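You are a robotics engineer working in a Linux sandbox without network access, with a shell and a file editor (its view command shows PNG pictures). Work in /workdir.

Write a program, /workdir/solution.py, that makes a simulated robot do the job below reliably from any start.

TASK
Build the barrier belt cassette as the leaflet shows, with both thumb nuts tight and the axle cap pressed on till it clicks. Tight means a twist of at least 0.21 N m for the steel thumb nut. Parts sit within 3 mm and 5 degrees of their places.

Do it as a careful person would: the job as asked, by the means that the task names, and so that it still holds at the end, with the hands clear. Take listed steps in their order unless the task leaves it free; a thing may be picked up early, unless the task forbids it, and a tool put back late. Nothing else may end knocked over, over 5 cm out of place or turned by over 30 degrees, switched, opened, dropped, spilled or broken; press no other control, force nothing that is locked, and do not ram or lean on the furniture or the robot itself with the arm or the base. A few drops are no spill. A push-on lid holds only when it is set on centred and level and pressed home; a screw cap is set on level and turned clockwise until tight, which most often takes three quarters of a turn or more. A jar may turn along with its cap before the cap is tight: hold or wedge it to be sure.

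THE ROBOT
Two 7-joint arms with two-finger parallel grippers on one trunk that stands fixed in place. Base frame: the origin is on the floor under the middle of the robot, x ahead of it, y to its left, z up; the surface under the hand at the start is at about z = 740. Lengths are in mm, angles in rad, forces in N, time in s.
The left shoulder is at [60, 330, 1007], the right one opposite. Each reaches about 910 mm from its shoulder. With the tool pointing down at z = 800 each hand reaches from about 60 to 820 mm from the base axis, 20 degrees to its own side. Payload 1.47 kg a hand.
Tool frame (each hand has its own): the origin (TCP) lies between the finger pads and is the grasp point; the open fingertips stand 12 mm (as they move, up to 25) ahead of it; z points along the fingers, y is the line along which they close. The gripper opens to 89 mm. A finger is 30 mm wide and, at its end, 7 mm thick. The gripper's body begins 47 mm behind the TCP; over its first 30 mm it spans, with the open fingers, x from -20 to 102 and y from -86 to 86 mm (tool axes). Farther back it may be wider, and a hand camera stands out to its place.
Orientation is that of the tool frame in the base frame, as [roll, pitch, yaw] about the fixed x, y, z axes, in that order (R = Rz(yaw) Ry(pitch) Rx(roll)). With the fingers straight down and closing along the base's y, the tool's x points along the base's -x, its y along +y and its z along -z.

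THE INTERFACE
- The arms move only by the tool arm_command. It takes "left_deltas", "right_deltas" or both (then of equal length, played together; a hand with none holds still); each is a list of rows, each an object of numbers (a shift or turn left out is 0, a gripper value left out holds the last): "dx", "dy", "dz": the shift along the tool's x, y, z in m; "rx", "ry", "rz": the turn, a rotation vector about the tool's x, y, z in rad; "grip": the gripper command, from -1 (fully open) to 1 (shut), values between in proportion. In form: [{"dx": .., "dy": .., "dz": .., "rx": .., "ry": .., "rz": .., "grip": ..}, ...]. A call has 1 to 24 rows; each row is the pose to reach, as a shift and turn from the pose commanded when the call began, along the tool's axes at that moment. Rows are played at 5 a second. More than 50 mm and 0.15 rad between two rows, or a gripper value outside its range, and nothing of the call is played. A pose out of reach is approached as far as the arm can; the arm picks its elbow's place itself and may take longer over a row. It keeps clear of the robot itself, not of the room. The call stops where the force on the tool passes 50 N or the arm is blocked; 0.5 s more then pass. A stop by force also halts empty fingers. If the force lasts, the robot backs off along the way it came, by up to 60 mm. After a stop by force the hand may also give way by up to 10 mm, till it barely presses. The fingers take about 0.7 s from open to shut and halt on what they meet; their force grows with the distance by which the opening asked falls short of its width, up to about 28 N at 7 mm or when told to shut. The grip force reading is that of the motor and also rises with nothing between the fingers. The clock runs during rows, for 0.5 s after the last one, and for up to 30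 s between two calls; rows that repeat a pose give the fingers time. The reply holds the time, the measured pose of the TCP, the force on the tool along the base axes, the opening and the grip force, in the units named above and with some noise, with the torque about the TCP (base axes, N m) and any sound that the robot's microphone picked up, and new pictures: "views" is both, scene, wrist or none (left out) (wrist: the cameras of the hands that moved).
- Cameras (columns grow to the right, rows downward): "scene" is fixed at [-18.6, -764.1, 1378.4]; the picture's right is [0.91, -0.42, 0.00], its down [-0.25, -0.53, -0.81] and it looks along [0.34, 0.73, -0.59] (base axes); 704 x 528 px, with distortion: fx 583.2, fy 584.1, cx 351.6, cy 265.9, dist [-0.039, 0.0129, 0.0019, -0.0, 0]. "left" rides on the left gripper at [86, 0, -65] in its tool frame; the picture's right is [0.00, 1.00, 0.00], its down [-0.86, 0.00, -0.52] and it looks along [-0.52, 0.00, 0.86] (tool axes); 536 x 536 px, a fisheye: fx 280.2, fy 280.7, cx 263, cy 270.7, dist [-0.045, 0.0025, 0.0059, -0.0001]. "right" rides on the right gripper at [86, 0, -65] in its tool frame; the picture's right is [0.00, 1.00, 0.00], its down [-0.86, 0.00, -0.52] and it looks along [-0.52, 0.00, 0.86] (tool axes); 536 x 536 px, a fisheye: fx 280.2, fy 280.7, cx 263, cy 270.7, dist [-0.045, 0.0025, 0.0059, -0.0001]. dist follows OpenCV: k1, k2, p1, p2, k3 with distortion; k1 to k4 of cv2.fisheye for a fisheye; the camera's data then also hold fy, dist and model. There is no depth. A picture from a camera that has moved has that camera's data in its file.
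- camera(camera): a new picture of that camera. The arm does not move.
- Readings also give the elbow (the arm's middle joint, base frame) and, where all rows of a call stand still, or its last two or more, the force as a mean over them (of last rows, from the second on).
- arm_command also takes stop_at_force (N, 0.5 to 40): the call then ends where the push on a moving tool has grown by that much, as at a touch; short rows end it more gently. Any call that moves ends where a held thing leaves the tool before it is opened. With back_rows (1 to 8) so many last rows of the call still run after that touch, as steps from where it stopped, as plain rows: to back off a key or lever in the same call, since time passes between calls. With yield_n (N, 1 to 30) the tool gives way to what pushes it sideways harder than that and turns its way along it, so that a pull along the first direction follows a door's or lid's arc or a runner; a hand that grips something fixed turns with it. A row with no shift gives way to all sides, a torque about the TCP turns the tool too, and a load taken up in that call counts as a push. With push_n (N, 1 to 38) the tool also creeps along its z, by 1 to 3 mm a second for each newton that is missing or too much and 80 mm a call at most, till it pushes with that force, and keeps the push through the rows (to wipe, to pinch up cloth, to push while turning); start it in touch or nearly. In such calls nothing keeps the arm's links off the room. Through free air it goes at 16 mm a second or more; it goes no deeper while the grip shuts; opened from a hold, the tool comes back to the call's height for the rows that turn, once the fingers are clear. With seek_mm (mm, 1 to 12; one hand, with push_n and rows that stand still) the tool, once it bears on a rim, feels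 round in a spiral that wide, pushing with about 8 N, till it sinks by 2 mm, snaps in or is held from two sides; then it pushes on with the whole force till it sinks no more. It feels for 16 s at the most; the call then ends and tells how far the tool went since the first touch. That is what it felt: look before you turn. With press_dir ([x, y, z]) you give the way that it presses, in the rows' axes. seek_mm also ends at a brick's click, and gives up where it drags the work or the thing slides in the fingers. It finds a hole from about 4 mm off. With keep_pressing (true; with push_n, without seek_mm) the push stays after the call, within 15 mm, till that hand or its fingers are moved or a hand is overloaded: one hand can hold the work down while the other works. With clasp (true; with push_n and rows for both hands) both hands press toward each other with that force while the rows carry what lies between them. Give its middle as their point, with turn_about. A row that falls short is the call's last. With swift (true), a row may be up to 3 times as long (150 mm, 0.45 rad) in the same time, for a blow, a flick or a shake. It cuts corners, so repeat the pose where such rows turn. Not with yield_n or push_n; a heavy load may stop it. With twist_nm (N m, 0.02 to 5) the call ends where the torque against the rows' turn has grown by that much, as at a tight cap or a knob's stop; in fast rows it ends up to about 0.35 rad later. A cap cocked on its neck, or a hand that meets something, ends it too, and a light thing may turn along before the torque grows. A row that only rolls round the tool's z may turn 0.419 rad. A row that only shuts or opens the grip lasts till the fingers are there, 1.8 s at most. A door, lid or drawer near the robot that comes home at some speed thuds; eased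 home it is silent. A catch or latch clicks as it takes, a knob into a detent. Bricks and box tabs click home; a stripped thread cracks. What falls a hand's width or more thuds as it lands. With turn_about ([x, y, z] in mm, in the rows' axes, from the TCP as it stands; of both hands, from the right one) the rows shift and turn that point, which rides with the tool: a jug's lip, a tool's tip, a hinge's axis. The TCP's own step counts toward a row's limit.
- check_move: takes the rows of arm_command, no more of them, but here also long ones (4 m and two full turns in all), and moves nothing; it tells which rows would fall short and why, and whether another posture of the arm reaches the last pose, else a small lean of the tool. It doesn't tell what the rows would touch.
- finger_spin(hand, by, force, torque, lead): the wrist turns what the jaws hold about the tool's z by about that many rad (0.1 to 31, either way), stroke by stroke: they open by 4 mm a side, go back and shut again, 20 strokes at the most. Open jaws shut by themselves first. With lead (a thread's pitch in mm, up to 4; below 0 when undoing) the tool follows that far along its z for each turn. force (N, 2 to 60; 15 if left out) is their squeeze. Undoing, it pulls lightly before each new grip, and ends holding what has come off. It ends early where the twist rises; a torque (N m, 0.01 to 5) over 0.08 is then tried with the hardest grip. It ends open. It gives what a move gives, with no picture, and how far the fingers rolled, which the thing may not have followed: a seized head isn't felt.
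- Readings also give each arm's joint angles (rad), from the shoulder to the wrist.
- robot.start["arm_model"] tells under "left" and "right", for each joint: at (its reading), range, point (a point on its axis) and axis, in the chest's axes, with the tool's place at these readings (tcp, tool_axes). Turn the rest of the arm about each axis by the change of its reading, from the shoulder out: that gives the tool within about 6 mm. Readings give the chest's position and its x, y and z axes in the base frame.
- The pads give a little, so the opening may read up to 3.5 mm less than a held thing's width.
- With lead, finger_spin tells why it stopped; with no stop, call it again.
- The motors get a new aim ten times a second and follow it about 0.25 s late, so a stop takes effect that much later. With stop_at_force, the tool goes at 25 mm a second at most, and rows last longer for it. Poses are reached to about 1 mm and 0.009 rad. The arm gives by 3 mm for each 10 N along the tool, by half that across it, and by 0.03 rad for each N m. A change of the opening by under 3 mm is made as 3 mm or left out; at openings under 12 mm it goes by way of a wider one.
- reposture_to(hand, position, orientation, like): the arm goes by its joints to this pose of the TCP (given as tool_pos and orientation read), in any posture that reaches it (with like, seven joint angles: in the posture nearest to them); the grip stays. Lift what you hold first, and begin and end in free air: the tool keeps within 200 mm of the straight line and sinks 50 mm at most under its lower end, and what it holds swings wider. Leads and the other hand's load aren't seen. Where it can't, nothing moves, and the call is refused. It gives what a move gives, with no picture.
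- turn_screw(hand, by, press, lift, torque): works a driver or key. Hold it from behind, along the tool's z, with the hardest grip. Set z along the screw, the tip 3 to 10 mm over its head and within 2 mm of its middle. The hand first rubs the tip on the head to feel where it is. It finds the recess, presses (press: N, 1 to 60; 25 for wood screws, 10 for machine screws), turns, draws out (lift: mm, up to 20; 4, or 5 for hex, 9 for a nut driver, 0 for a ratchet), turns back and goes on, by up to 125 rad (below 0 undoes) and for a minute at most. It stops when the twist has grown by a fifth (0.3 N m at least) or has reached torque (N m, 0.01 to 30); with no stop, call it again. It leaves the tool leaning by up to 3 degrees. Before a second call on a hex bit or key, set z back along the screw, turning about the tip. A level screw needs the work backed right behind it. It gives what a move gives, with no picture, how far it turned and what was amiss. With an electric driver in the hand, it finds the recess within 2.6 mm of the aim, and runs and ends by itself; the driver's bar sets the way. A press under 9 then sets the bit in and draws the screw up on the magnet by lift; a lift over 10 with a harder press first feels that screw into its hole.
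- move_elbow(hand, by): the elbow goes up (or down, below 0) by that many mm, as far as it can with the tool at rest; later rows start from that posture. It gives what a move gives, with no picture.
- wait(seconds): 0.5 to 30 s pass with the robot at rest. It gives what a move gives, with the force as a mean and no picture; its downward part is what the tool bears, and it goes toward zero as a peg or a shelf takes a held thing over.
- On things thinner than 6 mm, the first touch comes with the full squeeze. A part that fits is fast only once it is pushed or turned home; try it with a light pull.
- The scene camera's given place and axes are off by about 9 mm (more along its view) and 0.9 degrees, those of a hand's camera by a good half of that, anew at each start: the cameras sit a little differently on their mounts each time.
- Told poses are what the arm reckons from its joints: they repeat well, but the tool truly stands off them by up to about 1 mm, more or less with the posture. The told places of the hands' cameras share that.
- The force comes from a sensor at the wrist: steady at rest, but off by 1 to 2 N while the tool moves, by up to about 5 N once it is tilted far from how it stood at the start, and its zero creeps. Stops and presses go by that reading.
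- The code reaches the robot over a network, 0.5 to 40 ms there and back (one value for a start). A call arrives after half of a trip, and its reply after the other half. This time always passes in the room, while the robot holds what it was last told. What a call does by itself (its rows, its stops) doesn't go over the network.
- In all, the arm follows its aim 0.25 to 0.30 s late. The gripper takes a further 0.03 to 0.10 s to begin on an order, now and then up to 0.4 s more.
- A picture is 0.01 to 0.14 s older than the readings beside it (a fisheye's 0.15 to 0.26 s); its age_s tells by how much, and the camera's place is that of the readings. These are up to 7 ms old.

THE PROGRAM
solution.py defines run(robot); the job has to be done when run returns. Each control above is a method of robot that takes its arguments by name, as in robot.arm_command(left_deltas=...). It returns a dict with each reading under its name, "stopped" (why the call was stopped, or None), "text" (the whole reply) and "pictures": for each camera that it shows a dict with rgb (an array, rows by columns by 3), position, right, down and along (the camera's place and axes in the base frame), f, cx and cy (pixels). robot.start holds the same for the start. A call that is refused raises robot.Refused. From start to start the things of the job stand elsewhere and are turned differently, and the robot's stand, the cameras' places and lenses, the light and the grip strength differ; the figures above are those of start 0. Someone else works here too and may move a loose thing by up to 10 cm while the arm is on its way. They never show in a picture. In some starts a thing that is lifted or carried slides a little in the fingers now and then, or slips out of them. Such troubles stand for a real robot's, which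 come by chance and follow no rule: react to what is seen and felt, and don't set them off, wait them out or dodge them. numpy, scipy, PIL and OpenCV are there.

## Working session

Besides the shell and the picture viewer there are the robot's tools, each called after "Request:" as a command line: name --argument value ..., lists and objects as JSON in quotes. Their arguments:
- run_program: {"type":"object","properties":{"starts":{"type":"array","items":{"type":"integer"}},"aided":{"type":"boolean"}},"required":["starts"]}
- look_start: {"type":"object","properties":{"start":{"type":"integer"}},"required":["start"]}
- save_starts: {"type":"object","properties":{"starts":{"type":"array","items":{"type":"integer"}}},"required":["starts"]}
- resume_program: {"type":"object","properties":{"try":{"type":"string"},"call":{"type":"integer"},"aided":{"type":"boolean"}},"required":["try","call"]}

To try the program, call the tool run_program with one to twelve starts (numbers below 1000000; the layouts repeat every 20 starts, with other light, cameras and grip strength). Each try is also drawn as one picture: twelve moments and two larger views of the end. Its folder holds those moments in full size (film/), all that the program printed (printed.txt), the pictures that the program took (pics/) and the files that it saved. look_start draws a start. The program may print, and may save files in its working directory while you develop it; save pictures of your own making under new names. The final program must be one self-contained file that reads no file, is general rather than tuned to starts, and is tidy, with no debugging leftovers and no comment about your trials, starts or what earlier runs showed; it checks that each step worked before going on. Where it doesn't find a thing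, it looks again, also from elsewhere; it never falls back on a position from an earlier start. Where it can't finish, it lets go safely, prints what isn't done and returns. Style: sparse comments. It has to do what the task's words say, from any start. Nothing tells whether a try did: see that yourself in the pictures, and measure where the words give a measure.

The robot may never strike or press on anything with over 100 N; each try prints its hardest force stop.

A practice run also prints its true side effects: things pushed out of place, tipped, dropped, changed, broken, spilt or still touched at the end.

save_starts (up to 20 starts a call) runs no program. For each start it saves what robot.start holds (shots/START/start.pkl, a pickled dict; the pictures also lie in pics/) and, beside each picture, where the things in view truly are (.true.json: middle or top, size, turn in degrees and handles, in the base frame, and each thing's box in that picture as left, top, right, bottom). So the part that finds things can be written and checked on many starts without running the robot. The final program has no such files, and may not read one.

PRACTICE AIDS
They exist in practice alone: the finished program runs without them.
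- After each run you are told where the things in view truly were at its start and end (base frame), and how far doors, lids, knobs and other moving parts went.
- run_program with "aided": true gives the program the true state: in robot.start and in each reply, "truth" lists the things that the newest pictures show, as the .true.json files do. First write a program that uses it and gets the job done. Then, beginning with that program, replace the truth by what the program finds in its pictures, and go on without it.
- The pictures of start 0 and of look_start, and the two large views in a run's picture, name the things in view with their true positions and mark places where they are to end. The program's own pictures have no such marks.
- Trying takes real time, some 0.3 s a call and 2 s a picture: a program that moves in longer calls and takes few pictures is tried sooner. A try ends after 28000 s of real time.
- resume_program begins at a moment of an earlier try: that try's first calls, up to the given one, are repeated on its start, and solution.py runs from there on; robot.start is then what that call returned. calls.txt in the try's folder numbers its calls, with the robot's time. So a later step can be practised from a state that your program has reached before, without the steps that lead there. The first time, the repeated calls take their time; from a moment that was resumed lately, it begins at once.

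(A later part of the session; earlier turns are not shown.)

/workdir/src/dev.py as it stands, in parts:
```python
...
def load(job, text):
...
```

Request:
run_program --starts '[2,9,14,17,20,21,3,4]' --aided true

```text
start 2: the program ran to its end; ended at 1355 s after 607 calls; force stops 0; side effects: none; picture: runs/022_start2/film.png
truly, at the start (base frame, mm): cassette base middle [343.0, -160.0, 809.0], turned -63.0 degrees; nylon bush middle [337.0, -546.0, 747.0], turned -72.0 degrees; nylon bush middle [315.0, -468.0, 747.0], turned 20.0 degrees; spring drum middle [271.0, -351.0, 747.0], turned -9.0 degrees; red belt spool middle [498.0, -280.0, 765.0], turned -58.0 degrees; brake pad middle [310.0, -286.0, 747.0], turned -53.0 degrees; brake pad middle [477.0, -195.0, 747.0], turned 93.0 degrees; corner pillar middle [243.0, 101.0, 799.0], turned -94.0 degrees; corner pillar middle [240.0, 46.0, 799.0], turned -94.0 degrees; corner pillar middle [303.0, 97.0, 799.0], turned -94.0 degrees; corner pillar middle [300.0, 42.0, 799.0], turned -94.0 degrees; belt roller middle [236.0, -9.0, 796.0], turned -94.0 degrees; belt roller middle [296.0, -12.0, 796.0], turned -94.0 degrees; wall panel middle [439.0, -443.0, 798.0], turned 14.0 degrees; wall panel middle [450.0, -491.0, 798.0], turned 14.0 degrees; wall panel middle [462.0, -540.0, 798.0], turned 14.0 degrees
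truly, at the end (base frame, mm): cassette base middle [342.0, -160.0, 809.0], turned -63.0 degrees; corner pillar middle [321.0, -226.0, 799.0], turned 53.0 degrees; corner pillar middle [276.0, -139.0, 799.0], turned 130.0 degrees; corner pillar middle [408.0, -181.0, 799.0], turned -51.0 degrees; belt roller middle [292.0, -174.0, 796.0], turned 24.0 degrees; belt roller middle [303.0, -193.0, 796.0], turned -6.0 degrees; wall panel middle [367.0, -207.0, 798.0], turned 27.0 degrees; cassette lid middle [343.0, -160.0, 855.0], turned 28.0 degrees; steel thumb nut middle [321.0, -226.0, 859.0], turned -165.0 degrees; steel thumb nut middle [363.0, -94.0, 859.0], turned 38.0 degrees; axle cap middle [342.0, -160.0, 874.0], turned 154.0 degrees; panel stand middle [450.0, -491.0, 753.0], turned -78.0 degrees

start 9: the program ran to its end; ended at 1294 s after 591 calls; force stops 0; side effects: none; picture: runs/022_start9/film.png
truly, at the start (base frame, mm): cassette base middle [522.0, -113.0, 809.0], turned 88.0 degrees; nylon bush middle [303.0, -447.0, 747.0], turned 52.0 degrees; nylon bush middle [462.0, -580.0, 747.0], turned -142.0 degrees; spring drum middle [297.0, -244.0, 747.0], turned 129.0 degrees; red belt spool middle [408.0, -297.0, 765.0], turned 144.0 degrees; brake pad middle [270.0, 35.0, 747.0], turned -97.0 degrees; brake pad middle [320.0, -44.0, 747.0], turned -124.0 degrees; corner pillar middle [352.0, 233.0, 799.0], turned -94.0 degrees; corner pillar middle [348.0, 178.0, 799.0], turned -94.0 degrees; corner pillar middle [411.0, 229.0, 799.0], turned -94.0 degrees; corner pillar middle [408.0, 174.0, 799.0], turned -94.0 degrees; belt roller middle [344.0, 123.0, 796.0], turned -94.0 degrees; belt roller middle [404.0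, 119.0, 796.0], turned -94.0 degrees; wall panel middle [561.0, -253.0, 798.0], turned 3.0 degrees; wall panel middle [563.0, -303.0, 798.0], turned 3.0 degrees; wall panel middle [566.0, -353.0, 798.0], turned 3.0 degrees
truly, at the end (base frame, mm): cassette base middle [523.0, -112.0, 809.0], turned 88.0 degrees; corner pillar middle [573.0, -65.0, 799.0], turned -97.0 degrees; corner pillar middle [472.0, -161.0, 799.0], turned -80.0 degrees; corner pillar middle [475.0, -62.0, 799.0], turned -6.0 degrees; corner pillar middle [570.0, -163.0, 799.0], turned -36.0 degrees; belt roller middle [573.0, -124.0, 796.0], turned -126.0 degrees; wall panel middle [470.0, -111.0, 798.0], turned -92.0 degrees; wall panel middle [521.0, -165.0, 798.0], turned -2.0 degrees; wall panel middle [524.0, -59.0, 798.0], turned -2.0 degrees; cassette lid middle [522.0, -112.0, 855.0], turned -2.0 degrees; steel thumb nut middle [472.0, -160.0, 859.0], turned -19.0 degrees; steel thumb nut middle [573.0, -65.0, 859.0], turned -79.0 degrees; axle cap middle [523.0, -112.0, 874.0], turned -47.0 degrees

start 14: the program ran to its end; ended at 2313 s after 1377 calls; force stops 0; side effects: none; picture: runs/022_start14/film.png
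truly, at the start (base frame, mm): cassette base middle [323.0, -75.0, 809.0], turned -171.0 degrees; nylon bush middle [566.0, -47.0, 747.0], turned -115.0 degrees; nylon bush middle [553.0, -294.0, 747.0], turned -6.0 degrees; spring drum middle [495.0, -86.0, 747.0], turned 128.0 degrees; red belt spool middle [325.0, -415.0, 765.0], turned -134.0 degrees; brake pad middle [323.0, -346.0, 747.0], turned 111.0 degrees; brake pad middle [293.0, -284.0, 747.0], turned -73.0 degrees; corner pillar middle [329.0, 179.0, 799.0], turned -97.0 degrees; corner pillar middle [323.0, 124.0, 799.0], turned -97.0 degrees; corner pillar middle [389.0, 171.0, 799.0], turned -97.0 degrees; corner pillar middle [382.0, 117.0, 799.0], turned -97.0 degrees; belt roller middle [316.0, 69.0, 796.0], turned -97.0 degrees; belt roller middle [376.0, 62.0, 796.0], turned -97.0 degrees; wall panel middle [517.0, -355.0, 798.0], turned 10.0 degrees; wall panel middle [526.0, -404.0, 798.0], turned 10.0 degrees; wall panel middle [535.0, -454.0, 798.0], turned 10.0 degrees
truly, at the end (base frame, mm): cassette base middle [323.0, -75.0, 809.0], turned -171.0 degrees; nylon bush middle [324.0, -75.0, 759.0], turned -66.0 degrees; nylon bush middle [323.0, -76.0, 837.0], turned 63.0 degrees; spring drum middle [323.0, -75.0, 773.0], turned -55.0 degrees; red belt spool middle [323.0, -76.0, 805.0], turned 99.0 degrees; brake pad middle [348.0, -71.0, 759.0], turned -171.0 degrees; corner pillar middle [267.0, -35.0, 799.0], turned 46.0 degrees; corner pillar middle [379.0, -117.0, 799.0], turned 46.0 degrees; corner pillar middle [282.0, -132.0, 799.0], turned -118.0 degrees; corner pillar middle [364.0, -20.0, 799.0], turned 62.0 degrees; belt roller middle [327.0, -24.0, 796.0], turned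 -27.0 degrees; belt roller middle [304.0, -27.0, 796.0], turned 47.0 degrees; wall panel middle [271.0, -84.0, 798.0], turned 99.0 degrees; wall panel middle [331.0, -128.0, 798.0], turned 9.0 degrees; wall panel middle [376.0, -67.0, 798.0], turned 99.0 degrees; cassette lid middle [323.0, -76.0, 875.0], turned -88.0 degrees
FAILED

start 17: the program ran to its end; ended at 1307 s after 589 calls; force stops 0; side effects: none; picture: runs/022_start17/film.png
truly, at the start (base frame, mm): cassette base middle [543.0, -56.0, 809.0], turned 121.0 degrees; nylon bush middle [340.0, -439.0, 747.0], turned 49.0 degrees; nylon bush middle [418.0, -14.0, 747.0], turned -39.0 degrees; spring drum middle [406.0, -338.0, 747.0], turned 124.0 degrees; red belt spool middle [554.0, -224.0, 765.0], turned -132.0 degrees; brake pad middle [418.0, -130.0, 747.0], turned -38.0 degrees; brake pad middle [330.0, -91.0, 747.0], turned -136.0 degrees; corner pillar middle [348.0, 164.0, 799.0], turned -85.0 degrees; corner pillar middle [354.0, 110.0, 799.0], turned -85.0 degrees; corner pillar middle [408.0, 170.0, 799.0], turned -85.0 degrees; corner pillar middle [413.0, 115.0, 799.0], turned -85.0 degrees; belt roller middle [359.0, 55.0, 796.0], turned -85.0 degrees; belt roller middle [418.0, 60.0, 796.0], turned -85.0 degrees; wall panel middle [527.0, -386.0, 798.0], turned -3.0 degrees; wall panel middle [524.0, -436.0, 798.0], turned -3.0 degrees; wall panel middle [522.0, -486.0, 798.0], turned -3.0 degrees
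truly, at the end (base frame, mm): cassette base middle [544.0, -56.0, 809.0], turned 121.0 degrees; red belt spool middle [543.0, -56.0, 805.0], turned 20.0 degrees; corner pillar middle [527.0, -124.0, 799.0], turned 81.0 degrees; corner pillar middle [611.0, -73.0, 799.0], turned 111.0 degrees; corner pillar middle [476.0, -40.0, 799.0], turned 75.0 degrees; corner pillar middle [561.0, 11.0, 799.0], turned 97.0 degrees; wall panel middle [499.0, -84.0, 798.0], turned -59.0 degrees; wall panel middle [516.0, -11.0, 798.0], turned 31.0 degrees; wall panel middle [571.0, -101.0, 798.0], turned 31.0 degrees; cassette lid middle [543.0, -57.0, 855.0], turned 121.0 degrees; steel thumb nut middle [560.0, 11.0, 859.0], turned 155.0 degrees; steel thumb nut middle [527.0, -123.0, 859.0], turned 81.0 degrees; axle cap middle [544.0, -56.0, 874.0], turned -129.0 degrees; panel stand middle [527.0, -438.0, 753.0], turned -97.0 degrees

start 20: the program ran to its end; ended at 1354 s after 702 calls; force stops 0; side effects: none; picture: runs/022_start20/film.png
truly, at the start (base frame, mm): cassette base middle [385.0, 31.0, 809.0], turned 91.0 degrees; nylon bush middle [538.0, -150.0, 747.0], turned 128.0 degrees; nylon bush middle [516.0, 63.0, 747.0], turned 29.0 degrees; spring drum middle [519.0, -84.0, 747.0], turned 174.0 degrees; red belt spool middle [249.0, -76.0, 765.0], turned -55.0 degrees; brake pad middle [316.0, -426.0, 747.0], turned 177.0 degrees; brake pad middle [464.0, -430.0, 747.0], turned -71.0 degrees; corner pillar middle [293.0, 305.0, 799.0], turned -112.0 degrees; corner pillar middle [272.0, 254.0, 799.0], turned -112.0 degrees; corner pillar middle [348.0, 282.0, 799.0], turned -112.0 degrees; corner pillar middle [328.0, 231.0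, 799.0], turned -112.0 degrees; belt roller middle [252.0, 203.0, 796.0], turned -112.0 degrees; belt roller middle [307.0, 180.0, 796.0], turned -112.0 degrees; wall panel middle [437.0, -256.0, 798.0], turned 1.0 degrees; wall panel middle [437.0, -306.0, 798.0], turned 1.0 degrees; wall panel middle [438.0, -356.0, 798.0], turned 1.0 degrees
truly, at the end (base frame, mm): cassette base middle [385.0, 31.0, 809.0], turned 91.0 degrees; nylon bush middle [441.0, -120.0, 751.0], turned -170.0 degrees; spring drum middle [385.0, 31.0, 773.0], turned -58.0 degrees; red belt spool middle [385.0, 30.0, 805.0], turned 171.0 degrees; brake pad middle [385.0, 55.0, 759.0], turned 91.0 degrees; brake pad middle [385.0, 5.0, 759.0], turned 92.0 degrees; corner pillar middle [293.0, 304.0, 799.0], turned -112.0 degrees; corner pillar middle [272.0, 253.0, 799.0], turned -112.0 degrees; corner pillar middle [348.0, 282.0, 799.0], turned -112.0 degrees; corner pillar middle [328.0, 231.0, 799.0], turned -112.0 degrees; belt roller middle [437.0, 20.0, 796.0], turned 160.0 degrees; belt roller middle [437.0, 43.0, 796.0], turned 144.0 degrees; wall panel middle [437.0, -256.0, 798.0], turned 1.0 degrees; wall panel middle [437.0, -306.0, 798.0], turned 1.0 degrees; wall panel middle [438.0, -356.0, 798.0], turned 1.0 degrees; cassette lid middle [478.0, 216.0, 750.0], turned 103.0 degrees
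FAILED

start 21: the program ran to its end; ended at 1642 s after 1038 calls; force stops 0; side effects: none; picture: runs/022_start21/film.png
truly, at the start (base frame, mm): cassette base middle [504.0, 40.0, 809.0], turned -166.0 degrees; nylon bush middle [239.0, -336.0, 747.0], turned 25.0 degrees; nylon bush middle [509.0, -246.0, 747.0], turned -115.0 degrees; spring drum middle [251.0, -124.0, 747.0], turned -134.0 degrees; red belt spool middle [356.0, 46.0, 765.0], turned 117.0 degrees; brake pad middle [308.0, -381.0, 747.0], turned -19.0 degrees; brake pad middle [549.0, -134.0, 747.0], turned -134.0 degrees; corner pillar middle [270.0, 281.0, 799.0], turned -104.0 degrees; corner pillar middle [256.0, 227.0, 799.0], turned -104.0 degrees; corner pillar middle [328.0, 266.0, 799.0], turned -104.0 degrees; corner pillar middle [315.0, 213.0, 799.0], turned -104.0 degrees; belt roller middle [243.0, 174.0, 796.0], turned -104.0 degrees; belt roller middle [301.0, 159.0, 796.0], turned -104.0 degrees; wall panel middle [378.0, -137.0, 798.0], turned 7.0 degrees; wall panel middle [385.0, -187.0, 798.0], turned 7.0 degrees; wall panel middle [391.0, -237.0, 798.0], turned 7.0 degrees
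truly, at the end (base frame, mm): cassette base middle [504.0, 40.0, 809.0], turned -166.0 degrees; nylon bush middle [504.0, 41.0, 837.0], turned 99.0 degrees; spring drum middle [504.0, 40.0, 773.0], turned 61.0 degrees; red belt spool middle [504.0, 41.0, 805.0], turned -169.0 degrees; brake pad middle [479.0, 35.0, 759.0], turned -167.0 degrees; corner pillar middle [540.0, 100.0, 799.0], turned -76.0 degrees; corner pillar middle [256.0, 228.0, 799.0], turned -104.0 degrees; corner pillar middle [469.0, -19.0, 799.0], turned 29.0 degrees; corner pillar middle [445.0, 77.0, 799.0], turned -166.0 degrees; belt roller middle [503.0, 93.0, 796.0], turned 86.0 degrees; belt roller middle [481.0, 87.0, 796.0], turned 71.0 degrees; wall panel middle [378.0, -137.0, 798.0], turned 7.0 degrees; wall panel middle [385.0, -187.0, 798.0], turned 7.0 degrees; wall panel middle [391.0, -237.0, 798.0], turned 7.0 degrees; cassette lid middle [553.0, 220.0, 750.0], turned -100.0 degrees; steel thumb nut middle [249.0, 16.0, 748.0], turned 125.0 degrees
FAILED

start 3: the program ran to its end; ended at 1158 s after 623 calls; force stops 0; side effects: none; picture: runs/022_start3/film.png
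truly, at the start (base frame, mm): cassette base middle [548.0, 37.0, 809.0], turned -170.0 degrees; nylon bush middle [422.0, -40.0, 747.0], turned -140.0 degrees; nylon bush middle [389.0, 38.0, 747.0], turned -169.0 degrees; spring drum middle [400.0, -194.0, 747.0], turned -57.0 degrees; red belt spool middle [671.0, -239.0, 765.0], turned -174.0 degrees; brake pad middle [380.0, -320.0, 747.0], turned -146.0 degrees; brake pad middle [482.0, -63.0, 747.0], turned -2.0 degrees; corner pillar middle [369.0, 215.0, 799.0], turned -88.0 degrees; corner pillar middle [371.0, 160.0, 799.0], turned -88.0 degrees; corner pillar middle [428.0, 217.0, 799.0], turned -88.0 degrees; corner pillar middle [431.0, 162.0, 799.0], turned -88.0 degrees; belt roller middle [373.0, 105.0, 796.0], turned -88.0 degrees; belt roller middle [433.0, 108.0, 796.0], turned -88.0 degrees; wall panel middle [555.0, -200.0, 798.0], turned 0.0 degrees; wall panel middle [555.0, -250.0, 798.0], turned 0.0 degrees; wall panel middle [555.0, -300.0, 798.0], turned 0.0 degrees
truly, at the end (base frame, mm): cassette base middle [547.0, 37.0, 809.0], turned -170.0 degrees; nylon bush middle [422.0, -40.0, 747.0], turned -140.0 degrees; spring drum middle [547.0, 36.0, 773.0], turned 57.0 degrees; red belt spool middle [671.0, -239.0, 765.0], turned -174.0 degrees; brake pad middle [523.0, 32.0, 759.0], turned 10.0 degrees; corner pillar middle [369.0, 215.0, 799.0], turned -88.0 degrees; corner pillar middle [371.0, 160.0, 799.0], turned -88.0 degrees; corner pillar middle [428.0, 217.0, 799.0], turned -88.0 degrees; corner pillar middle [431.0, 162.0, 799.0], turned -88.0 degrees; belt roller middle [373.0, 105.0, 796.0], turned -88.0 degrees; belt roller middle [478.0, 25.0, 748.0], turned 9.0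 degrees; wall panel middle [555.0, -200.0, 798.0], turned 0.0 degrees; wall panel middle [555.0, -250.0, 798.0], turned 0.0 degrees; wall panel middle [555.0, -300.0, 798.0], turned 0.0 degrees; cassette lid middle [625.0, 270.0, 750.0], turned 99.0 degrees; steel thumb nut middle [603.0, 428.0, 748.0], turned 105.0 degrees
FAILED

start 4: the program ran to its end; ended at 742 s after 446 calls; force stops 0; side effects: none; picture: runs/022_start4/film.png
truly, at the start (base frame, mm): cassette base middle [356.0, 41.0, 809.0], turned -88.0 degrees; nylon bush middle [471.0, -202.0, 747.0], turned 53.0 degrees; nylon bush middle [551.0, -28.0, 747.0], turned -161.0 degrees; spring drum middle [368.0, -141.0, 747.0], turned -120.0 degrees; red belt spool middle [477.0, 82.0, 765.0], turned 171.0 degrees; brake pad middle [261.0, -138.0, 747.0], turned 16.0 degrees; brake pad middle [212.0, -85.0, 747.0], turned -170.0 degrees; corner pillar middle [260.0, 267.0, 799.0], turned -88.0 degrees; corner pillar middle [261.0, 212.0, 799.0], turned -88.0 degrees; corner pillar middle [320.0, 269.0, 799.0], turned -88.0 degrees; corner pillar middle [321.0, 214.0, 799.0], turned -88.0 degrees; belt roller middle [263.0, 157.0, 796.0], turned -88.0 degrees; belt roller middle [323.0, 159.0, 796.0], turned -88.0 degrees; wall panel middle [353.0, -300.0, 798.0], turned 29.0 degrees; wall panel middle [377.0, -344.0, 798.0], turned 29.0 degrees; wall panel middle [401.0, -387.0, 798.0], turned 29.0 degrees
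truly, at the end (base frame, mm): cassette base middle [356.0, 41.0, 809.0], turned -88.0 degrees; nylon bush middle [356.0, 42.0, 837.0], turned 140.0 degrees; spring drum middle [355.0, 41.0, 773.0], turned 145.0 degrees; red belt spool middle [356.0, 41.0, 805.0], turned 158.0 degrees; brake pad middle [356.0, 16.0, 759.0], turned -88.0 degrees; brake pad middle [355.0, 65.0, 759.0], turned -88.0 degrees; corner pillar middle [403.0, 92.0, 799.0], turned -25.0 degrees; corner pillar middle [305.0, 89.0, 799.0], turned -131.0 degrees; corner pillar middle [406.0, -7.0, 799.0], turned -116.0 degrees; corner pillar middle [309.0, -10.0, 799.0], turned -41.0 degrees; belt roller middle [305.0, 29.0, 796.0], turned 173.0 degrees; belt roller middle [305.0, 51.0, 796.0], turned -176.0 degrees; wall panel middle [353.0, -300.0, 798.0], turned 29.0 degrees; wall panel middle [377.0, -344.0, 798.0], turned 29.0 degrees; wall panel middle [401.0, -387.0, 798.0], turned 29.0 degrees; cassette lid middle [512.0, 197.0, 750.0], turned -8.0 degrees
FAILED
```

```bash
cd /workdir; for s in 2 9 17; do echo "== $s"; grep -n "TROUBLE\|trouble\|found\|regrip\|back off\|set down" runs/022_start$s/log.txt | cut -c1-200; grep -c leant runs/022_start$s/texts.txt; done; ./lg 022_start4 200 | tail -50
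```

```text
== 2
20:[82]   regrip right 101.75 (314.0 -291.4 27.5 @125.4) tilt -0.00 width 19.62 rest [0. 0. 1.] room 7.78
24:[93]   set down -12.59 (340.0 -660.0 0.0 @155.4) (346.6 -663.0 27.6 @155.4)
29:[132]   found pad [ 340.65 -659.63    6.75] up [-0.  0.  1.] 0.94 [1.   0.98 1.   1.   4.   1.   0.09]
0
== 9
112:[225]   TROUBLE it did not come up (407.2 -298.0 206.7 @75.1) 0.00 [-0.5  0.2  0.4]
115:[244]   found spool [ 400.58 -297.02   25.15] up [-0. -0.  1.] 0.74 [ 0.78  0.75  1.    1.    4.    1.   -1.27]
0
== 17
39:[120]   TROUBLE it is no longer there (416.4 -16.0 53.3 @120.1) 33.90 [ 0.3 -0.4  0.1]
44:[140]   found bush [428.03 -80.66   7.  ] up [ 0. -0.  1.] 0.87 [ 0.92  0.92  1.    1.    4.    1.   -0.05]
0
[356]     true corner pillar [304.0, 89.0, 911.0] [864.0, 958.0] yaw -131.00 tilt 0
[357]   enter 0 0 True 106.82 [ 0.08 -0.21  0.7 ] [ 0.   -0.02  0.01]
[359]   lowered 11.92 10.00 [-0.9  -1.23 -3.59]
[363]   base (355.7 41.2 0.6 @-88.5) 0.81 (355.5 41.2 0.7 @-88.4) 0.85
[363]   seated (0.1 -0.3 -0.2 @-0.0) 0.76 1.00
[363]   room 31.69
[363] 10 pillar [ 49. -49.] left (320.5 213.2 12.0 @45.0) 612.40
[369]   follow (320.2 212.4 12.0 @45.0) 0.67 1.00
[372]   follow (320.1 212.7 12.0 @45.0) 0.75 1.00
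[374]   gripped 15.60 [-0.3 -0.4 -0.1]
[376]     true corner pillar [320.0, 213.0, 952.0] [905.0, 999.0] yaw -88.00 tilt 0
[377]     true corner pillar [354.0, 121.0, 952.0] [906.0, 999.0] yaw -24.00 tilt 1
[378]     true corner pillar [354.0, 121.0, 952.0] [906.0, 999.0] yaw -23.00 tilt 1
[379]   held [-1.19  0.79 -0.01  0.11  0.02  0.  ] [0.87]
[379]   base (355.4 40.7 -0.3 @-87.8) 0.76 (355.2 40.6 -0.3 @-87.8) 0.66
[380]     true corner pillar [309.0, -11.0, 936.0] [889.0, 983.0] yaw -41.00 tilt 0
[381]     true corner pillar [309.0, -10.0, 923.0] [876.0, 969.0] yaw -41.00 tilt 0
[382]     true corner pillar [309.0, -10.0, 923.0] [876.0, 970.0] yaw -41.00 tilt 0
[383]   enter 0 0 True 119.18 [0.18 0.51 0.6 ] [ 0.03 -0.04  0.01]
[385]   lowered 12.18 10.00 [0.39 0.32 0.2 ]
[389]   base (355.1 40.6 -0.4 @-88.5) 0.68 (354.8 39.6 -0.1 @-88.3) 0.67
[389]   seated (-0.1 0.2 0.2 @0.0) 0.78 1.00
[389]   room 45.19
[389] 11 pillar [-49.  49.] left (258.9 266.1 12.0 @165.0) 657.60
[394]   follow (258.8 265.8 12.0 @165.0) 0.88 1.00
[397]   follow (258.8 266.0 12.1 @165.0) 0.85 1.00
[399]   gripped 14.80 [-0.3 -0.3 -0.2]
[401]     true corner pillar [259.0, 266.0, 931.0] [884.0, 978.0] yaw -87.00 tilt 1
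[402]     true corner pillar [300.0, -19.0, 929.0] [883.0, 976.0] yaw -46.00 tilt 1
[403]     true corner pillar [300.0, -18.0, 929.0] [883.0, 976.0] yaw -46.00 tilt 1
[404]   held [-0.92 -0.03 -0.01  0.03  0.03 -0.  ] [0.23]
[404]   base (355.0 40.5 -0.5 @-88.4) 0.67 (354.7 40.3 -0.5 @-88.2) 0.59
[405]     true corner pillar [403.0, 93.0, 915.0] [868.0, 962.0] yaw -25.00 tilt 1
[408]   enter 0 0 True 119.13 [-0.28 -0.15  0.8 ] [-0.01 -0.06  0.  ]
[409]   lowered 33.83 10.00 [-0.5   0.05 -0.1 ]
[413]   base (355.4 40.9 0.2 @-88.3) 0.72 (355.6 40.9 0.3 @-88.2) 0.73
[413]   seated (-0.7 -0.6 0.6 @-0.0) 0.82 1.00
[428]   base (355.3 40.5 -0.1 @-88.3) 0.75 (355.3 40.6 -0.2 @-88.2) 0.79
[428]   seated (0.4 1.2 7.1 @1.0) 0.34 0.16
[428]   seated (-0.0 -0.1 -1.0 @0.3) 0.06 0.03
[428]   seated (0.2 -0.4 -2.3 @0.0) 0.16 0.52
[428]   seated (2.5 -0.3 1.3 @1.7) 0.55 0.71
[434]     > arm_command right hand out of reach, approached as far as the arm can: row 5 (row 5: the arm would meet the other arm; short by 28.0 mm and 0.122 rad)
[435]     > arm_command right hand out of reach, approached as far as the arm can: row 1 (row 1: the arm would meet the other arm; short by 13.0 mm and 0.052 rad)
[438]     > arm_command right hand out of reach, approached as far as the arm can: row 2 (row 2: the arm would meet the other arm; short by 6.0 mm and 0.14 rad)
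[441]     > arm_command right hand out of reach, approached as far as the arm can: row 1 (row 1: the arm would meet the other arm; short by 3.0 mm and 0.122 rad)
[444]     > arm_command right hand out of reach, approached as far as the arm can: row 1 (row 1: the arm would meet the other arm; short by 2.0 mm and 0.122 rad)
[446]   found panel [216.56 195.46  47.91] up [-0.19 -0.89  0.42] 0.89 [ 1.    1.    1.    1.    4.    0.   -2.89]
[446] Traceback (most recent call last):
<run_path>.Stuck: the panel lies where the hand can't get at it
```

```bash
cd /workdir && head -12 runs/022_start4/log.txt | cut -c1-200; python3 -c "
import pickle
s=pickle.load(open('runs/022_start4/state00.pkl','rb'))
for t in s['things']: print(t[0],t[1][:3,3].round(1),round(t[2],2))
"; sed -n 18,34p runs/022_start2/log.txt | cut -c1-200
```

```text
[27] calibrated right [-2.81  2.46  0.89 -0.26 -0.23  0.95] (355.6 40.5 0.0 @-88.3) 0.76
[51] calibrated left [ 1.25 -5.39  6.91 -0.63  0.08  0.71] (354.8 40.1 0.0 @-88.3) 0.80
[51]   room 42.71
[51] 0 pad [-25.   0.] left (211.8 -84.8 0.0 @-172.6) 72.90
[56]   follow (210.9 -85.3 0.0 @-171.1) 1.00 1.00
[59]   follow (211.5 -85.8 -0.1 @-170.6) 1.00 1.00
[61]   gripped 23.10 [ 0.  -0.1 -0.1]
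[63]     true brake pad [212.0, -86.0, 913.0] [906.0, 919.0] yaw -170.00 tilt 0
[64]     true brake pad [394.0, 106.0, 912.0] [905.0, 919.0] yaw -80.00 tilt 0
[65]     true brake pad [394.0, 106.0, 912.0] [905.0, 919.0] yaw -80.00 tilt 1
[66]     true brake pad [394.0, 106.0, 912.0] [905.0, 919.0] yaw -80.00 tilt 1
[66]   held [-0.12  0.13  0.02 -0.02 -0.05  0.08] [1.]
spool [476.   81.2   0. ] 2.96
panel [ 377.2 -344.6   12. ] 2.66
pad [ 260.8 -137.9    0. ] 2.4
pad [211.8 -84.8   0. ] 2.28
drum [ 367.5 -141.     0. ] 2.2
lid [511.1 196.3   0. ] 1.83
cap [449.  -96.5   0. ] 1.73
roller [322.5 158.3  12. ] 1.73
pillar [320.5 213.2  12. ] 1.71
roller [262.7 155.5  12. ] 1.68
pillar [258.9 266.1  12. ] 1.62
pillar [260.6 211.3  12. ] 1.6
pillar [318.7 268.1  12. ] 1.57
nut [452.3 324.3   0. ] 1.49
panel [ 401.2 -388.8   12. ] 1.46
nut [382.  330.8   0. ] 1.45
bush [550.8 -27.7   0. ] 1.33
bush [ 470.9 -202.     0. ] 1.33
[82]   seated (-0.1 0.1 -1.0 @0.1) 0.69 1.00
[82]   room 0.19
[82]   regrip right 101.75 (314.0 -291.4 27.5 @125.4) tilt -0.00 width 19.62 rest [0. 0. 1.] room 7.78
[82] 1 pad None right (309.9 -285.7 0.0 @125.4) 130.50
[91]   gripped 19.90 [ 0.1 -0.5  0.7]
[93]     true brake pad [310.0, -286.0, 911.0] [905.0, 918.0] yaw -53.00 tilt 0
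[93]   set down -12.59 (340.0 -660.0 0.0 @155.4) (346.6 -663.0 27.6 @155.4)
[94]     true brake pad [341.0, -660.0, 979.0] [973.0, 986.0] yaw -24.00 tilt 0
[95]     true brake pad [341.0, -660.0, 979.0] [973.0, 986.0] yaw -24.00 tilt 0
[96]     true brake pad [341.0, -660.0, 979.0] [973.0, 986.0] yaw -24.00 tilt 0
[98]   touched 0.20 [ 0.43  0.46 -0.7 ]
[132]   found pad [ 340.65 -659.63    6.75] up [-0.  0.  1.] 0.94 [1.   0.98 1.   1.   4.   1.   0.09]
[132]   room 11.55
[132] 1 pad [-25.   0.] right (340.7 -659.6 0.0 @-23.3) 229.70
[136]   follow (340.8 -660.1 0.0 @-23.8) 1.00 1.00
[139]   follow (340.7 -659.8 0.1 @-24.0) 1.00 1.00
[141]   gripped 23.00 [ 0.4 -0.1  1.1]
```

View /workdir/runs/022_start4/film.png

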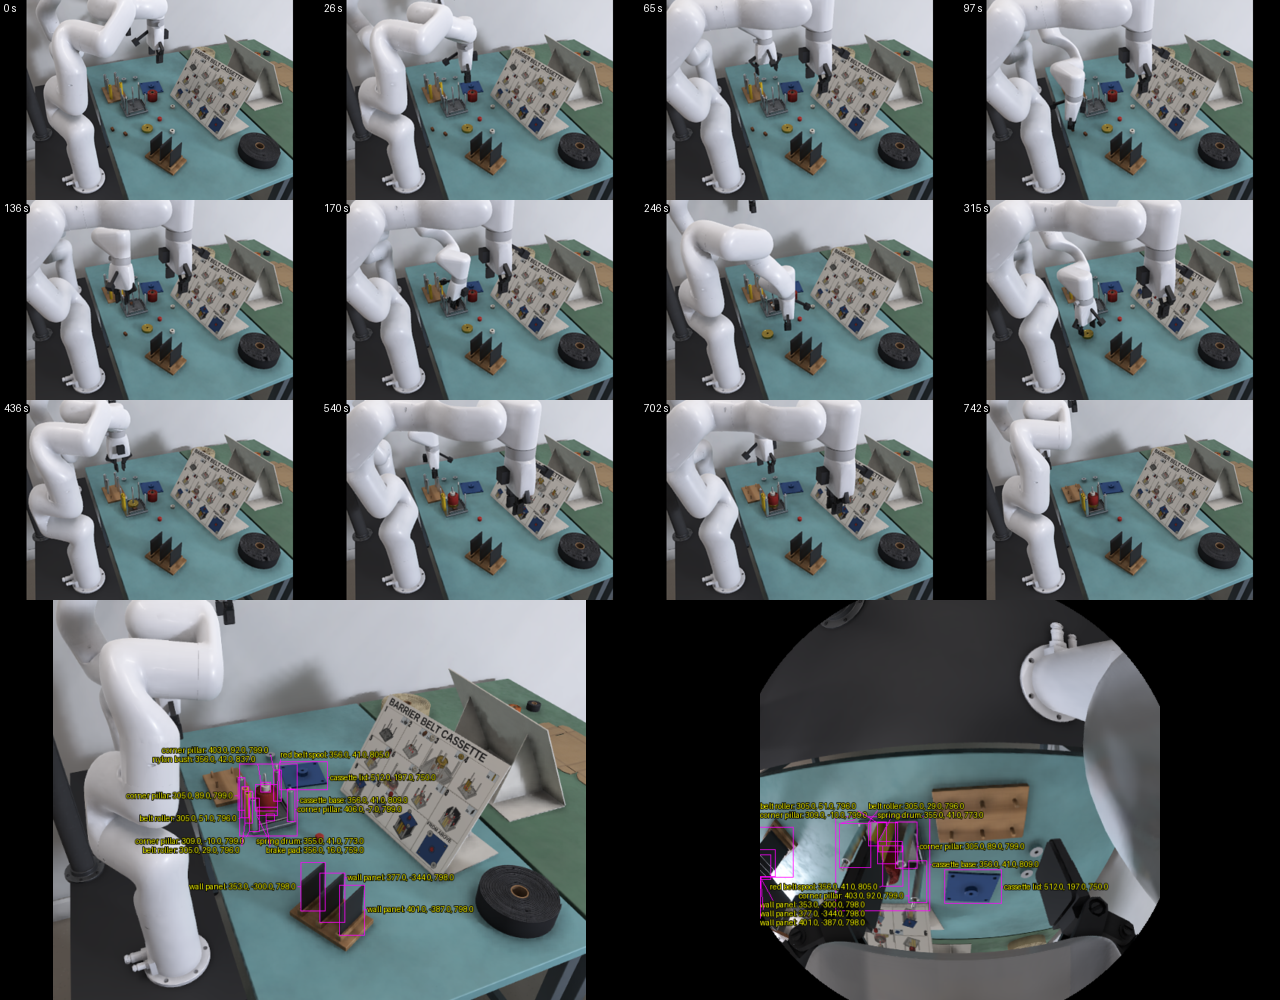

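```bash
cd /workdir && sed -n '/^41[3-9] \|^4[2-4][0-9] /p' runs/022_start4/trace.txt | cut -c1-110 | head -30;  ./lg 022_start3 200 | tail -60
```

```text
413 left camera t694.9 [403.3  92.1 183.1] gap 21.3 F [-0.5 -0.3 -0.6] T [ 0.05 -0.07  0.  ] [ 0.03 -0.14  0.5
414 left arm_command t696.4 [403.   91.5 260.2] gap 21.3 F [-0.3 -0.3 -0.3] T [ 0.03 -0.05 -0.01] [ 0.03 -0.23
415 left arm_command t697.9 [402.8  91.9 259.7] gap 88.9 F [-0.5 -0.2 -0.4] T [ 0.04 -0.08  0.  ] [ 0.03 -0.23
416 left reposture_to t702.4 [327.4  32.8 260. ] gap 88.9 F [-0.1 -0.1 -0.4] T [ 0.02 -0.02 -0.01] [ 0.81 -0.2
417 left arm_command t703.4 [328.1  33.8 259.9] gap 88.9 F [-0.1 -0.2 -0.3] T [ 0.03 -0.01  0.  ] [ 0.8  -0.26
418 left arm_command t704.2 [328.   33.7 260. ] gap 88.9 F [-0.1 -0.2 -0.4] T [ 0.04 -0.01  0.  ] [ 0.8  -0.25
419 left camera t704.2 [328.   33.7 260. ] gap 88.9 F [-0.1 -0.2 -0.4] T [ 0.04 -0.01  0.  ] [ 0.8  -0.25  0.0
420 left arm_command t707.2 [358.8  11.9 225.2] gap 88.9 F [-0.5 -0.3 -0.1] T [ 0.06 -0.07  0.  ] [ 0.67 -0.11
421 left arm_command t707.9 [358.7  11.9 225.3] gap 88.9 F [-0.7 -0.4  0.1] T [ 0.06 -0.1   0.  ] [ 0.67 -0.11
422 left camera t707.9 [358.7  11.9 225.3] gap 88.9 F [-0.7 -0.4  0.1] T [ 0.06 -0.1   0.  ] [ 0.67 -0.11  0.1
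423 left arm_command t710.9 [384.4  38.  260.5] gap 88.9 F [-0.1 -0.2 -0.2] T [ 0.03 -0.03 -0.01] [ 0.54 -0.14
424 left arm_command t711.7 [384.4  38.  260.2] gap 88.9 F [-0.1 -0.2 -0.3] T [ 0.03 -0.02 -0.01] [ 0.54 -0.14
425 left camera t711.7 [384.4  38.  260.2] gap 88.9 F [-0.1 -0.2 -0.3] T [ 0.03 -0.02 -0.01] [ 0.54 -0.14  0.1
426 left arm_command t714.7 [362.9  69.2 225.5] gap 88.9 F [-0.4 -0.2 -0.2] T [ 0.03 -0.07  0.  ] [ 0.47 -0.24
427 left arm_command t715.5 [363.   69.  225.6] gap 88.9 F [-0.5 -0.1 -0.1] T [ 0.02 -0.08  0.  ] [ 0.47 -0.24
428 left camera t715.5 [363.   69.  225.6] gap 88.9 F [-0.5 -0.1 -0.1] T [ 0.02 -0.08  0.  ] [ 0.47 -0.24  0.2
429 left arm_command t723.1 [362.6  69.2 260.3] gap 88.9 F [-0.3 -0.3 -0.3] T [ 0.04 -0.04 -0.01] [ 0.47 -0.26
430 left reposture_to t726.8 [390.2 505.3 400.4] gap 88.9 F [-0.4 -0.2 -0.3] T [ 0.04 -0.07  0.  ] [-0.48 -0.3
431 right arm_command t728.3 [ 389.8 -504.9  399.8] gap 88.9 F [-0.3  0.  -0.3] T [ 0.   -0.03  0.01] [-0.48 -
433 right arm_command t733.7 [202.1  96.8 259.5] gap 88.9 F [-0.1 -0.1 -0.7] T [0.02 0.   0.01] [ 0.47 -0.12  
434 right arm_command t735.3 [165.1 172.4 236.7] gap 88.9 F [-0.2  0.  -0.2] T [ 0.   -0.02  0.01] [ 0.59  0.2
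435 right arm_command t736.0 [165.4 172.1 236.6] gap 88.9 F [-0.2  0.1 -0.4] T [-0.01 -0.01  0.01] [ 0.59  0.2
436 right arm_command t736.8 [165.4 172.1 236.6] gap 88.9 F [-0.3  0.1 -0.4] T [-0.02 -0.02  0.01] [ 0.59  0.2
437 right camera t736.8 [165.4 172.1 236.6] gap 88.9 F [-0.3  0.1 -0.4] T [-0.02 -0.02  0.01] [ 0.59  0.2   0.
438 right arm_command t737.8 [166.  175.9 239.2] gap 88.9 F [-0.2  0.3 -0.4] T [-0.05 -0.02  0.02] [ 0.61  0.2
439 right arm_command t738.6 [166.3 175.9 239. ] gap 88.9 F [-0.2  0.1 -0.5] T [-0.02 -0.02  0.01] [ 0.61  0.2
440 right camera t738.6 [166.3 175.9 239. ] gap 88.9 F [-0.2  0.1 -0.5] T [-0.02 -0.02  0.01] [ 0.61  0.21  0.
441 right arm_command t739.4 [166.3 175.9 239.1] gap 88.9 F [-0.2  0.1 -0.4] T [-0.01 -0.01  0.01] [ 0.61  0.2
442 right arm_command t740.1 [166.4 175.9 239.1] gap 88.9 F [-0.4  0.1 -0.6] T [-0.01 -0.05  0.01] [ 0.61  0.2
443 right camera t740.1 [166.4 175.9 239.1] gap 88.9 F [-0.4  0.1 -0.6] T [-0.01 -0.05  0.01] [ 0.61  0.21  0.
[426]   TROUBLE the way to it is blocked (475.0 40.8 51.4 @99.2) 24.80 [ 0.4 -0.1  0.9]
[446]   base (545.8 35.9 0.5 @-169.7) 0.83 (545.8 35.9 0.5 @-169.7) 0.91
[446]   seated (-0.1 -0.3 2.2 @0.0) 0.29 0.00
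[446]   seated (0.1 0.1 -1.5 @-0.0) 0.06 0.00
[446]   seated (0.0 0.0 -0.1 @0.0) 0.06 0.00
[446]   seated (0.5 -0.9 -0.6 @-0.0) 0.46 0.00
[446]   found roller [477.45  24.16   8.03] up [-0.16  0.99  0.  ] 0.81 [ 0.86  0.92  1.    1.    4.    1.   -0.67]
[446]   regrip left -125.53 (479.3 13.1 31.1 @99.4) tilt -0.00 width 16.58 rest [ 1. -0.  0.] room -2.91
[446] 4 roller None left (484.6 -19.3 8.0 @-80.6) 779.80
[451]   TROUBLE the way to it is blocked (480.9 13.0 47.7 @99.5) 24.50 [-0.4 -0.2  0.6]
[471]   base (545.7 36.0 0.7 @-169.8) 0.84 (545.8 36.0 0.7 @-169.8) 0.92
[471]   seated (-0.0 0.2 -0.7 @-0.0) 0.27 0.00
[471]   seated (-0.0 0.0 0.0 @0.0) 0.02 0.00
[471]   seated (0.1 0.1 -0.4 @-0.0) 0.04 0.00
[471]   seated (0.4 -0.8 -1.2 @0.0) 0.44 0.00
[471]   found roller [477.47  24.14   8.03] up [-0.17  0.99  0.  ] 0.84 [ 0.89  0.91  1.    1.    4.    1.   -0.8 ]
[471]   regrip right -129.57 (479.4 13.1 31.1 @99.8) tilt -0.00 width 16.58 rest [-1. -0.  0.] room -2.74
[471] 4 roller None right (484.9 -19.2 8.0 @99.8) 831.90
[477]   TROUBLE the way to it is blocked (480.6 12.6 49.7 @99.8) 24.80 [-0.7 -0.1  1.8]
[497]   base (547.3 37.3 0.8 @-169.6) 0.88 (547.3 37.3 0.8 @-169.6) 0.92
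[497]   seated (0.1 -0.9 0.1 @0.0) 0.12 0.00
[497]   seated (0.3 -0.1 -0.6 @0.0) 0.52 0.00
[497]   seated (0.1 -0.0 0.4 @0.0) 0.08 0.00
[497]   seated (-0.0 0.1 -1.1 @-0.0) 0.06 0.00
[511]   base (547.6 36.9 0.4 @-169.6) 0.71 (547.5 37.0 0.4 @-169.6) 0.76
[511]   found roller [478.72  25.15   8.03] up [-0.17  0.99  0.  ] 0.72 [ 0.76  0.95  1.    1.    4.    1.   -1.81]
[511]   regrip right -137.98 (475.9 41.7 31.1 @99.5) tilt -0.00 width 16.58 rest [1. 0. 0.] room -2.95
[511] 4 roller None right (486.0 -18.2 8.0 @-80.5) 914.90
[515]   TROUBLE the way to it is blocked (476.8 41.8 48.8 @99.6) 24.80 [-1.3 -0.7  1.9]
[535]   base (547.2 37.2 0.7 @-169.6) 0.86 (547.2 37.2 0.8 @-169.6) 0.93
[535]   seated (0.2 -0.1 -1.5 @0.0) 0.17 0.00
[535]   seated (0.4 -0.5 -0.7 @0.0) 0.46 0.00
[535]   seated (0.3 -0.0 0.9 @0.0) 0.08 0.00
[535]   seated (0.0 0.1 -0.6 @-0.0) 0.04 0.00
[549]   base (547.3 37.1 0.4 @-169.6) 0.72 (547.3 37.1 0.4 @-169.6) 0.80
[549]   found roller [478.6   25.18   8.03] up [-0.16  0.99  0.  ] 0.72 [ 0.76  0.97  1.    1.    4.    1.   -1.72]
[549]   regrip right -148.01 (475.8 41.8 29.1 @-80.5) tilt -0.00 width 16.58 rest [-1.  0.  0.] room -2.91
[549] 4 roller None right (485.9 -18.2 8.0 @99.5) 990.60
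[553]   TROUBLE the way to it is blocked (476.7 41.7 48.7 @-80.5) 24.50 [-0.7 -0.1  1.7]
[573]   base (547.4 37.4 0.7 @-169.6) 0.89 (547.4 37.5 0.8 @-169.6) 0.94
[573]   seated (0.1 -0.2 -1.1 @0.0) 0.12 0.00
[573]   seated (0.3 -0.5 -0.5 @0.0) 0.50 0.00
[573]   seated (-0.2 -0.0 -0.6 @0.0) 0.06 0.00
[573]   seated (0.0 0.1 -1.3 @-0.0) 0.04 0.00
[587]   base (547.6 37.0 0.4 @-169.6) 0.71 (547.6 37.0 0.5 @-169.5) 0.78
[587]   found roller [478.64  25.19   8.03] up [-0.16  0.99  0.  ] 0.77 [ 0.81  0.95  1.    1.    4.    1.   -1.69]
[587]   regrip left -171.98 (475.8 42.4 30.4 @-80.5) tilt 15.00 width 16.58 rest [ 1. -0.  0.] room -3.12
[587] 4 roller None left (485.9 -18.2 8.0 @-80.5) 1065.70
[592]   TROUBLE the way to it is blocked (475.8 42.4 50.4 @-80.5) 24.80 [-0.8  0.2  1.4]
[612]   base (546.0 35.9 0.4 @-169.8) 0.82 (546.0 35.9 0.4 @-169.8) 0.92
[612]   seated (-0.1 -0.1 1.6 @0.0) 0.23 0.00
[612]   seated (0.1 0.0 -0.6 @-0.0) 0.04 0.00
[612]   seated (0.1 -0.0 0.4 @0.0) 0.08 0.00
[612]   seated (0.3 -0.9 -0.7 @-0.0) 0.35 0.00
[612]   found roller [477.42  24.15   8.03] up [-0.16  0.99  0.  ] 0.81 [ 0.86  0.92  1.    1.    4.    1.   -0.7 ]
[612]   regrip right -153.42 (480.2 7.6 31.1 @-80.6) tilt -0.00 width 16.58 rest [ 1. -0.  0.] room -3.08
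[612] 4 roller None right (484.6 -19.3 8.0 @-80.6) 1122.60
[618]   TROUBLE the way to it is blocked (482.3 7.5 49.1 @-80.6) 24.80 [0.  0.2 0.7]
[623] Traceback (most recent call last):
<run_path>.Stuck: the roller does not go into its place
```

```bash
cd /workdir && ./lg 022_start3 200 | awk -F'[][]' '$2>=225 && $2<=430' | cut -c1-190; grep -h . runs/022_start3/calls.txt | sed -n '432p'; grep -n "^432\|^431" runs/022_start4/calls.txt | cut -c1-400
```

```text
[230]   follow (400.4 -194.3 -0.1 @90.0) 0.94 1.00
[233]   follow (400.1 -194.1 -0.0 @90.0) 0.94 1.00
[235]   gripped 53.50 [-0.3  0.1  0. ]
[237]     true spring drum [399.0, -194.0, 911.0] [904.0, 918.0] yaw -57.00 tilt 0
[238]     true spring drum [473.0, 2.0, 912.0] [905.0, 919.0] yaw 60.00 tilt 0
[239]     true spring drum [473.0, 1.0, 912.0] [905.0, 919.0] yaw 60.00 tilt 0
[240]   held [-0.02  0.36 -0.01  0.04 -0.15 -0.  ] [0.88]
[240]   base (547.5 36.6 0.2 @-169.6) 0.70 (547.4 36.8 0.1 @-169.6) 0.77
[241]     true spring drum [547.0, 37.0, 897.0] [890.0, 904.0] yaw 58.00 tilt 0
[242]     true spring drum [547.0, 37.0, 895.0] [887.0, 902.0] yaw 58.00 tilt 0
[243]     true spring drum [547.0, 37.0, 895.0] [888.0, 902.0] yaw 58.00 tilt 0
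[244]     true spring drum [547.0, 37.0, 878.0] [871.0, 885.0] yaw 58.00 tilt 0
[244]   enter 0 0 True 131.06 [-0.45  0.01  0.6 ] [ 0.03 -0.08  0.02]
[246]   lowered 72.16 72.03 [-0.41 -0.08  0.7 ]
[250]   base (547.6 36.9 0.3 @-169.7) 0.77 (547.5 36.9 0.3 @-169.7) 0.76
[250]   seated (0.5 0.9 -2.4 @0.0) 0.88 1.00
[250]   room 18.39
[250] 4 roller [ 11. -51.] left (432.1 106.7 12.0 @30.0) 428.00
[256]   follow (431.8 106.3 12.0 @30.0) 0.92 1.00
[259]   follow (431.4 106.2 12.0 @30.0) 0.83 1.00
[261]   gripped 16.80 [-0.2 -0.4  0.1]
[263]     true belt roller [433.0, 107.0, 948.0] [904.0, 993.0] yaw -88.00 tilt 0
[264]     > arm_command heard: thud stopped in row 8 (left hand): the held thing left the tool
[264]   trouble it did not get to the cassette (446.6 81.5 254.0 @84.5) 0.00 [ 0.38 -0.24 -0.  ]
[264]   TROUBLE it did not get to the cassette (446.6 81.5 254.0 @84.5) 0.00 [ 0.2 -0.4  0. ]
[282]   base (546.3 35.9 -0.0 @-169.8) 0.78 (546.2 35.9 -0.1 @-169.9) 0.82
[282]   seated (0.0 -0.1 0.4 @0.0) 0.08 0.00
[282]   seated (0.5 1.0 0.7 @0.0) 0.29 0.00
[282]   seated (-0.7 -0.4 -1.0 @0.0) 0.33 0.64
[297]   base (546.0 36.1 0.4 @-169.8) 0.84 (546.0 36.2 0.5 @-169.8) 0.92
[297]   found roller [477.49  24.12   8.03] up [-0.17  0.99  0.  ] 0.81 [ 0.86  0.93  1.    1.    4.    1.   -0.85]
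[297]   regrip right -104.82 (485.0 -20.8 32.8 @99.5) tilt -45.00 width 16.58 rest [-0.  0. -1.] room -2.97
[297] 4 roller None right (484.8 -19.3 8.0 @-80.5) 498.10
[303]   TROUBLE the way to it is blocked (484.9 -19.7 131.0 @99.5) 24.80 [-0.4  0.1  0.8]
[322]   base (547.5 37.4 0.6 @-169.5) 0.89 (547.5 37.4 0.6 @-169.5) 0.94
[322]   seated (0.2 -0.1 -1.5 @0.0) 0.15 0.00
[322]   seated (0.4 0.0 -0.6 @0.0) 0.46 0.00
[322]   seated (0.1 -0.1 0.7 @0.0) 0.09 0.00
[322]   seated (-0.0 0.0 -0.3 @-0.0) 0.04 0.00
[336]   base (547.7 37.2 0.4 @-169.5) 0.70 (547.7 37.2 0.4 @-169.5) 0.77
[336]   found roller [478.66  25.19   8.03] up [-0.16  0.99  0.  ] 0.75 [ 0.79  0.97  1.    1.    4.    1.   -1.77]
[336]   regrip right -125.12 (471.3 70.0 32.5 @-80.7) tilt -30.00 width 16.58 rest [-0. -0.  1.] room -3.64
[336] 4 roller None right (485.8 -18.2 8.0 @99.3) 573.60
[340]   TROUBLE the way to it is blocked (471.9 70.0 154.7 @-81.0) 24.50 [-0.2 -0.8  0.3]
[359]   base (547.6 37.3 0.6 @-169.5) 0.89 (547.6 37.4 0.6 @-169.5) 0.94
[359]   seated (0.1 0.2 -1.0 @-0.0) 0.12 0.00
[359]   seated (0.4 -0.5 -0.7 @0.0) 0.46 0.00
[359]   seated (-0.1 -0.0 -0.0 @0.0) 0.04 0.00
[359]   seated (-0.0 0.1 -0.5 @-0.0) 0.04 0.00
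[373]   base (547.7 37.0 0.4 @-169.6) 0.73 (547.7 37.0 0.4 @-169.6) 0.81
[373]   found roller [478.72  25.17   8.03] up [-0.17  0.99  0.  ] 0.73 [ 0.77  0.97  1.    1.    4.    1.   -1.83]
[373]   regrip left -131.32 (471.0 70.0 32.5 @-80.3) tilt -30.00 width 16.58 rest [0. 0. 1.] room -3.51
[373] 4 roller None left (486.1 -18.2 8.0 @99.7) 640.80
[378]   TROUBLE the way to it is blocked (472.1 68.4 152.8 @-80.3) 24.80 [ 0.1 -2.5  0.8]
[397]   base (546.3 36.2 0.4 @-169.8) 0.82 (546.3 36.2 0.5 @-169.7) 0.90
[397]   seated (-0.2 0.1 0.6 @-0.0) 0.27 0.00
[397]   seated (0.1 0.2 -2.2 @-0.0) 0.06 0.00
[397]   seated (-0.1 0.0 -0.4 @0.0) 0.06 0.00
[397]   seated (0.3 -0.9 -0.7 @-0.0) 0.31 0.00
[397]   found roller [477.49  24.19   8.03] up [-0.16  0.99  0.  ] 0.81 [ 0.86  0.92  1.    1.    4.    1.   -0.84]
[397]   regrip left -129.16 (484.9 -20.8 32.8 @99.3) tilt -45.00 width 16.58 rest [ 0.  0. -1.] room -2.97
[397] 4 roller None left (484.6 -19.2 8.0 @99.3) 688.30
[401]     > arm_command left hand out of reach, approached as far as the arm can: row 9 (row 9: the arm is stretched; short by 1.0 mm and 0.105 rad)
[401]   TROUBLE the way to it is blocked (483.6 -20.0 259.0 @99.5) 24.50 [ 0.1 -0.1  0.4]
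[405]     > arm_command left hand out of reach, approached as far as the arm can: row 3 (row 3: the arm is stretched; short by 6.0 mm and 0.0 rad)
[405]   back off the hand caught on something (482.3 -17.5 269.1 @99.3) 24.50
[421]   base (546.0 36.1 0.3 @-169.8) 0.82 (546.0 36.1 0.3 @-169.8) 0.90
[421]   seated (-0.0 -0.3 1.4 @0.0) 0.29 0.00
[421]   seated (-0.0 0.1 -0.9 @-0.0) 0.04 0.00
[421]   seated (0.2 0.0 0.5 @0.0) 0.06 0.00
[421]   seated (0.5 -0.7 -1.2 @-0.0) 0.38 0.00
[421]   found roller [477.36  24.     8.03] up [-0.16  0.99  0.  ] 0.83 [ 0.88  0.93  1.    1.    4.    1.   -0.67]
[421]   regrip left -128.67 (474.5 41.2 30.4 @99.3) tilt -15.00 width 16.58 rest [1. 0. 0.] room -2.83
[421] 4 roller None left (484.5 -19.4 8.0 @-80.7) 727.20
[426]   TROUBLE the way to it is blocked (475.0 40.8 51.4 @99.2) 24.80 [ 0.4 -0.1  0.9]
432 762.8 s arm_command
431:431 728.3 s arm_command
432:432 733.7 s arm_command
```

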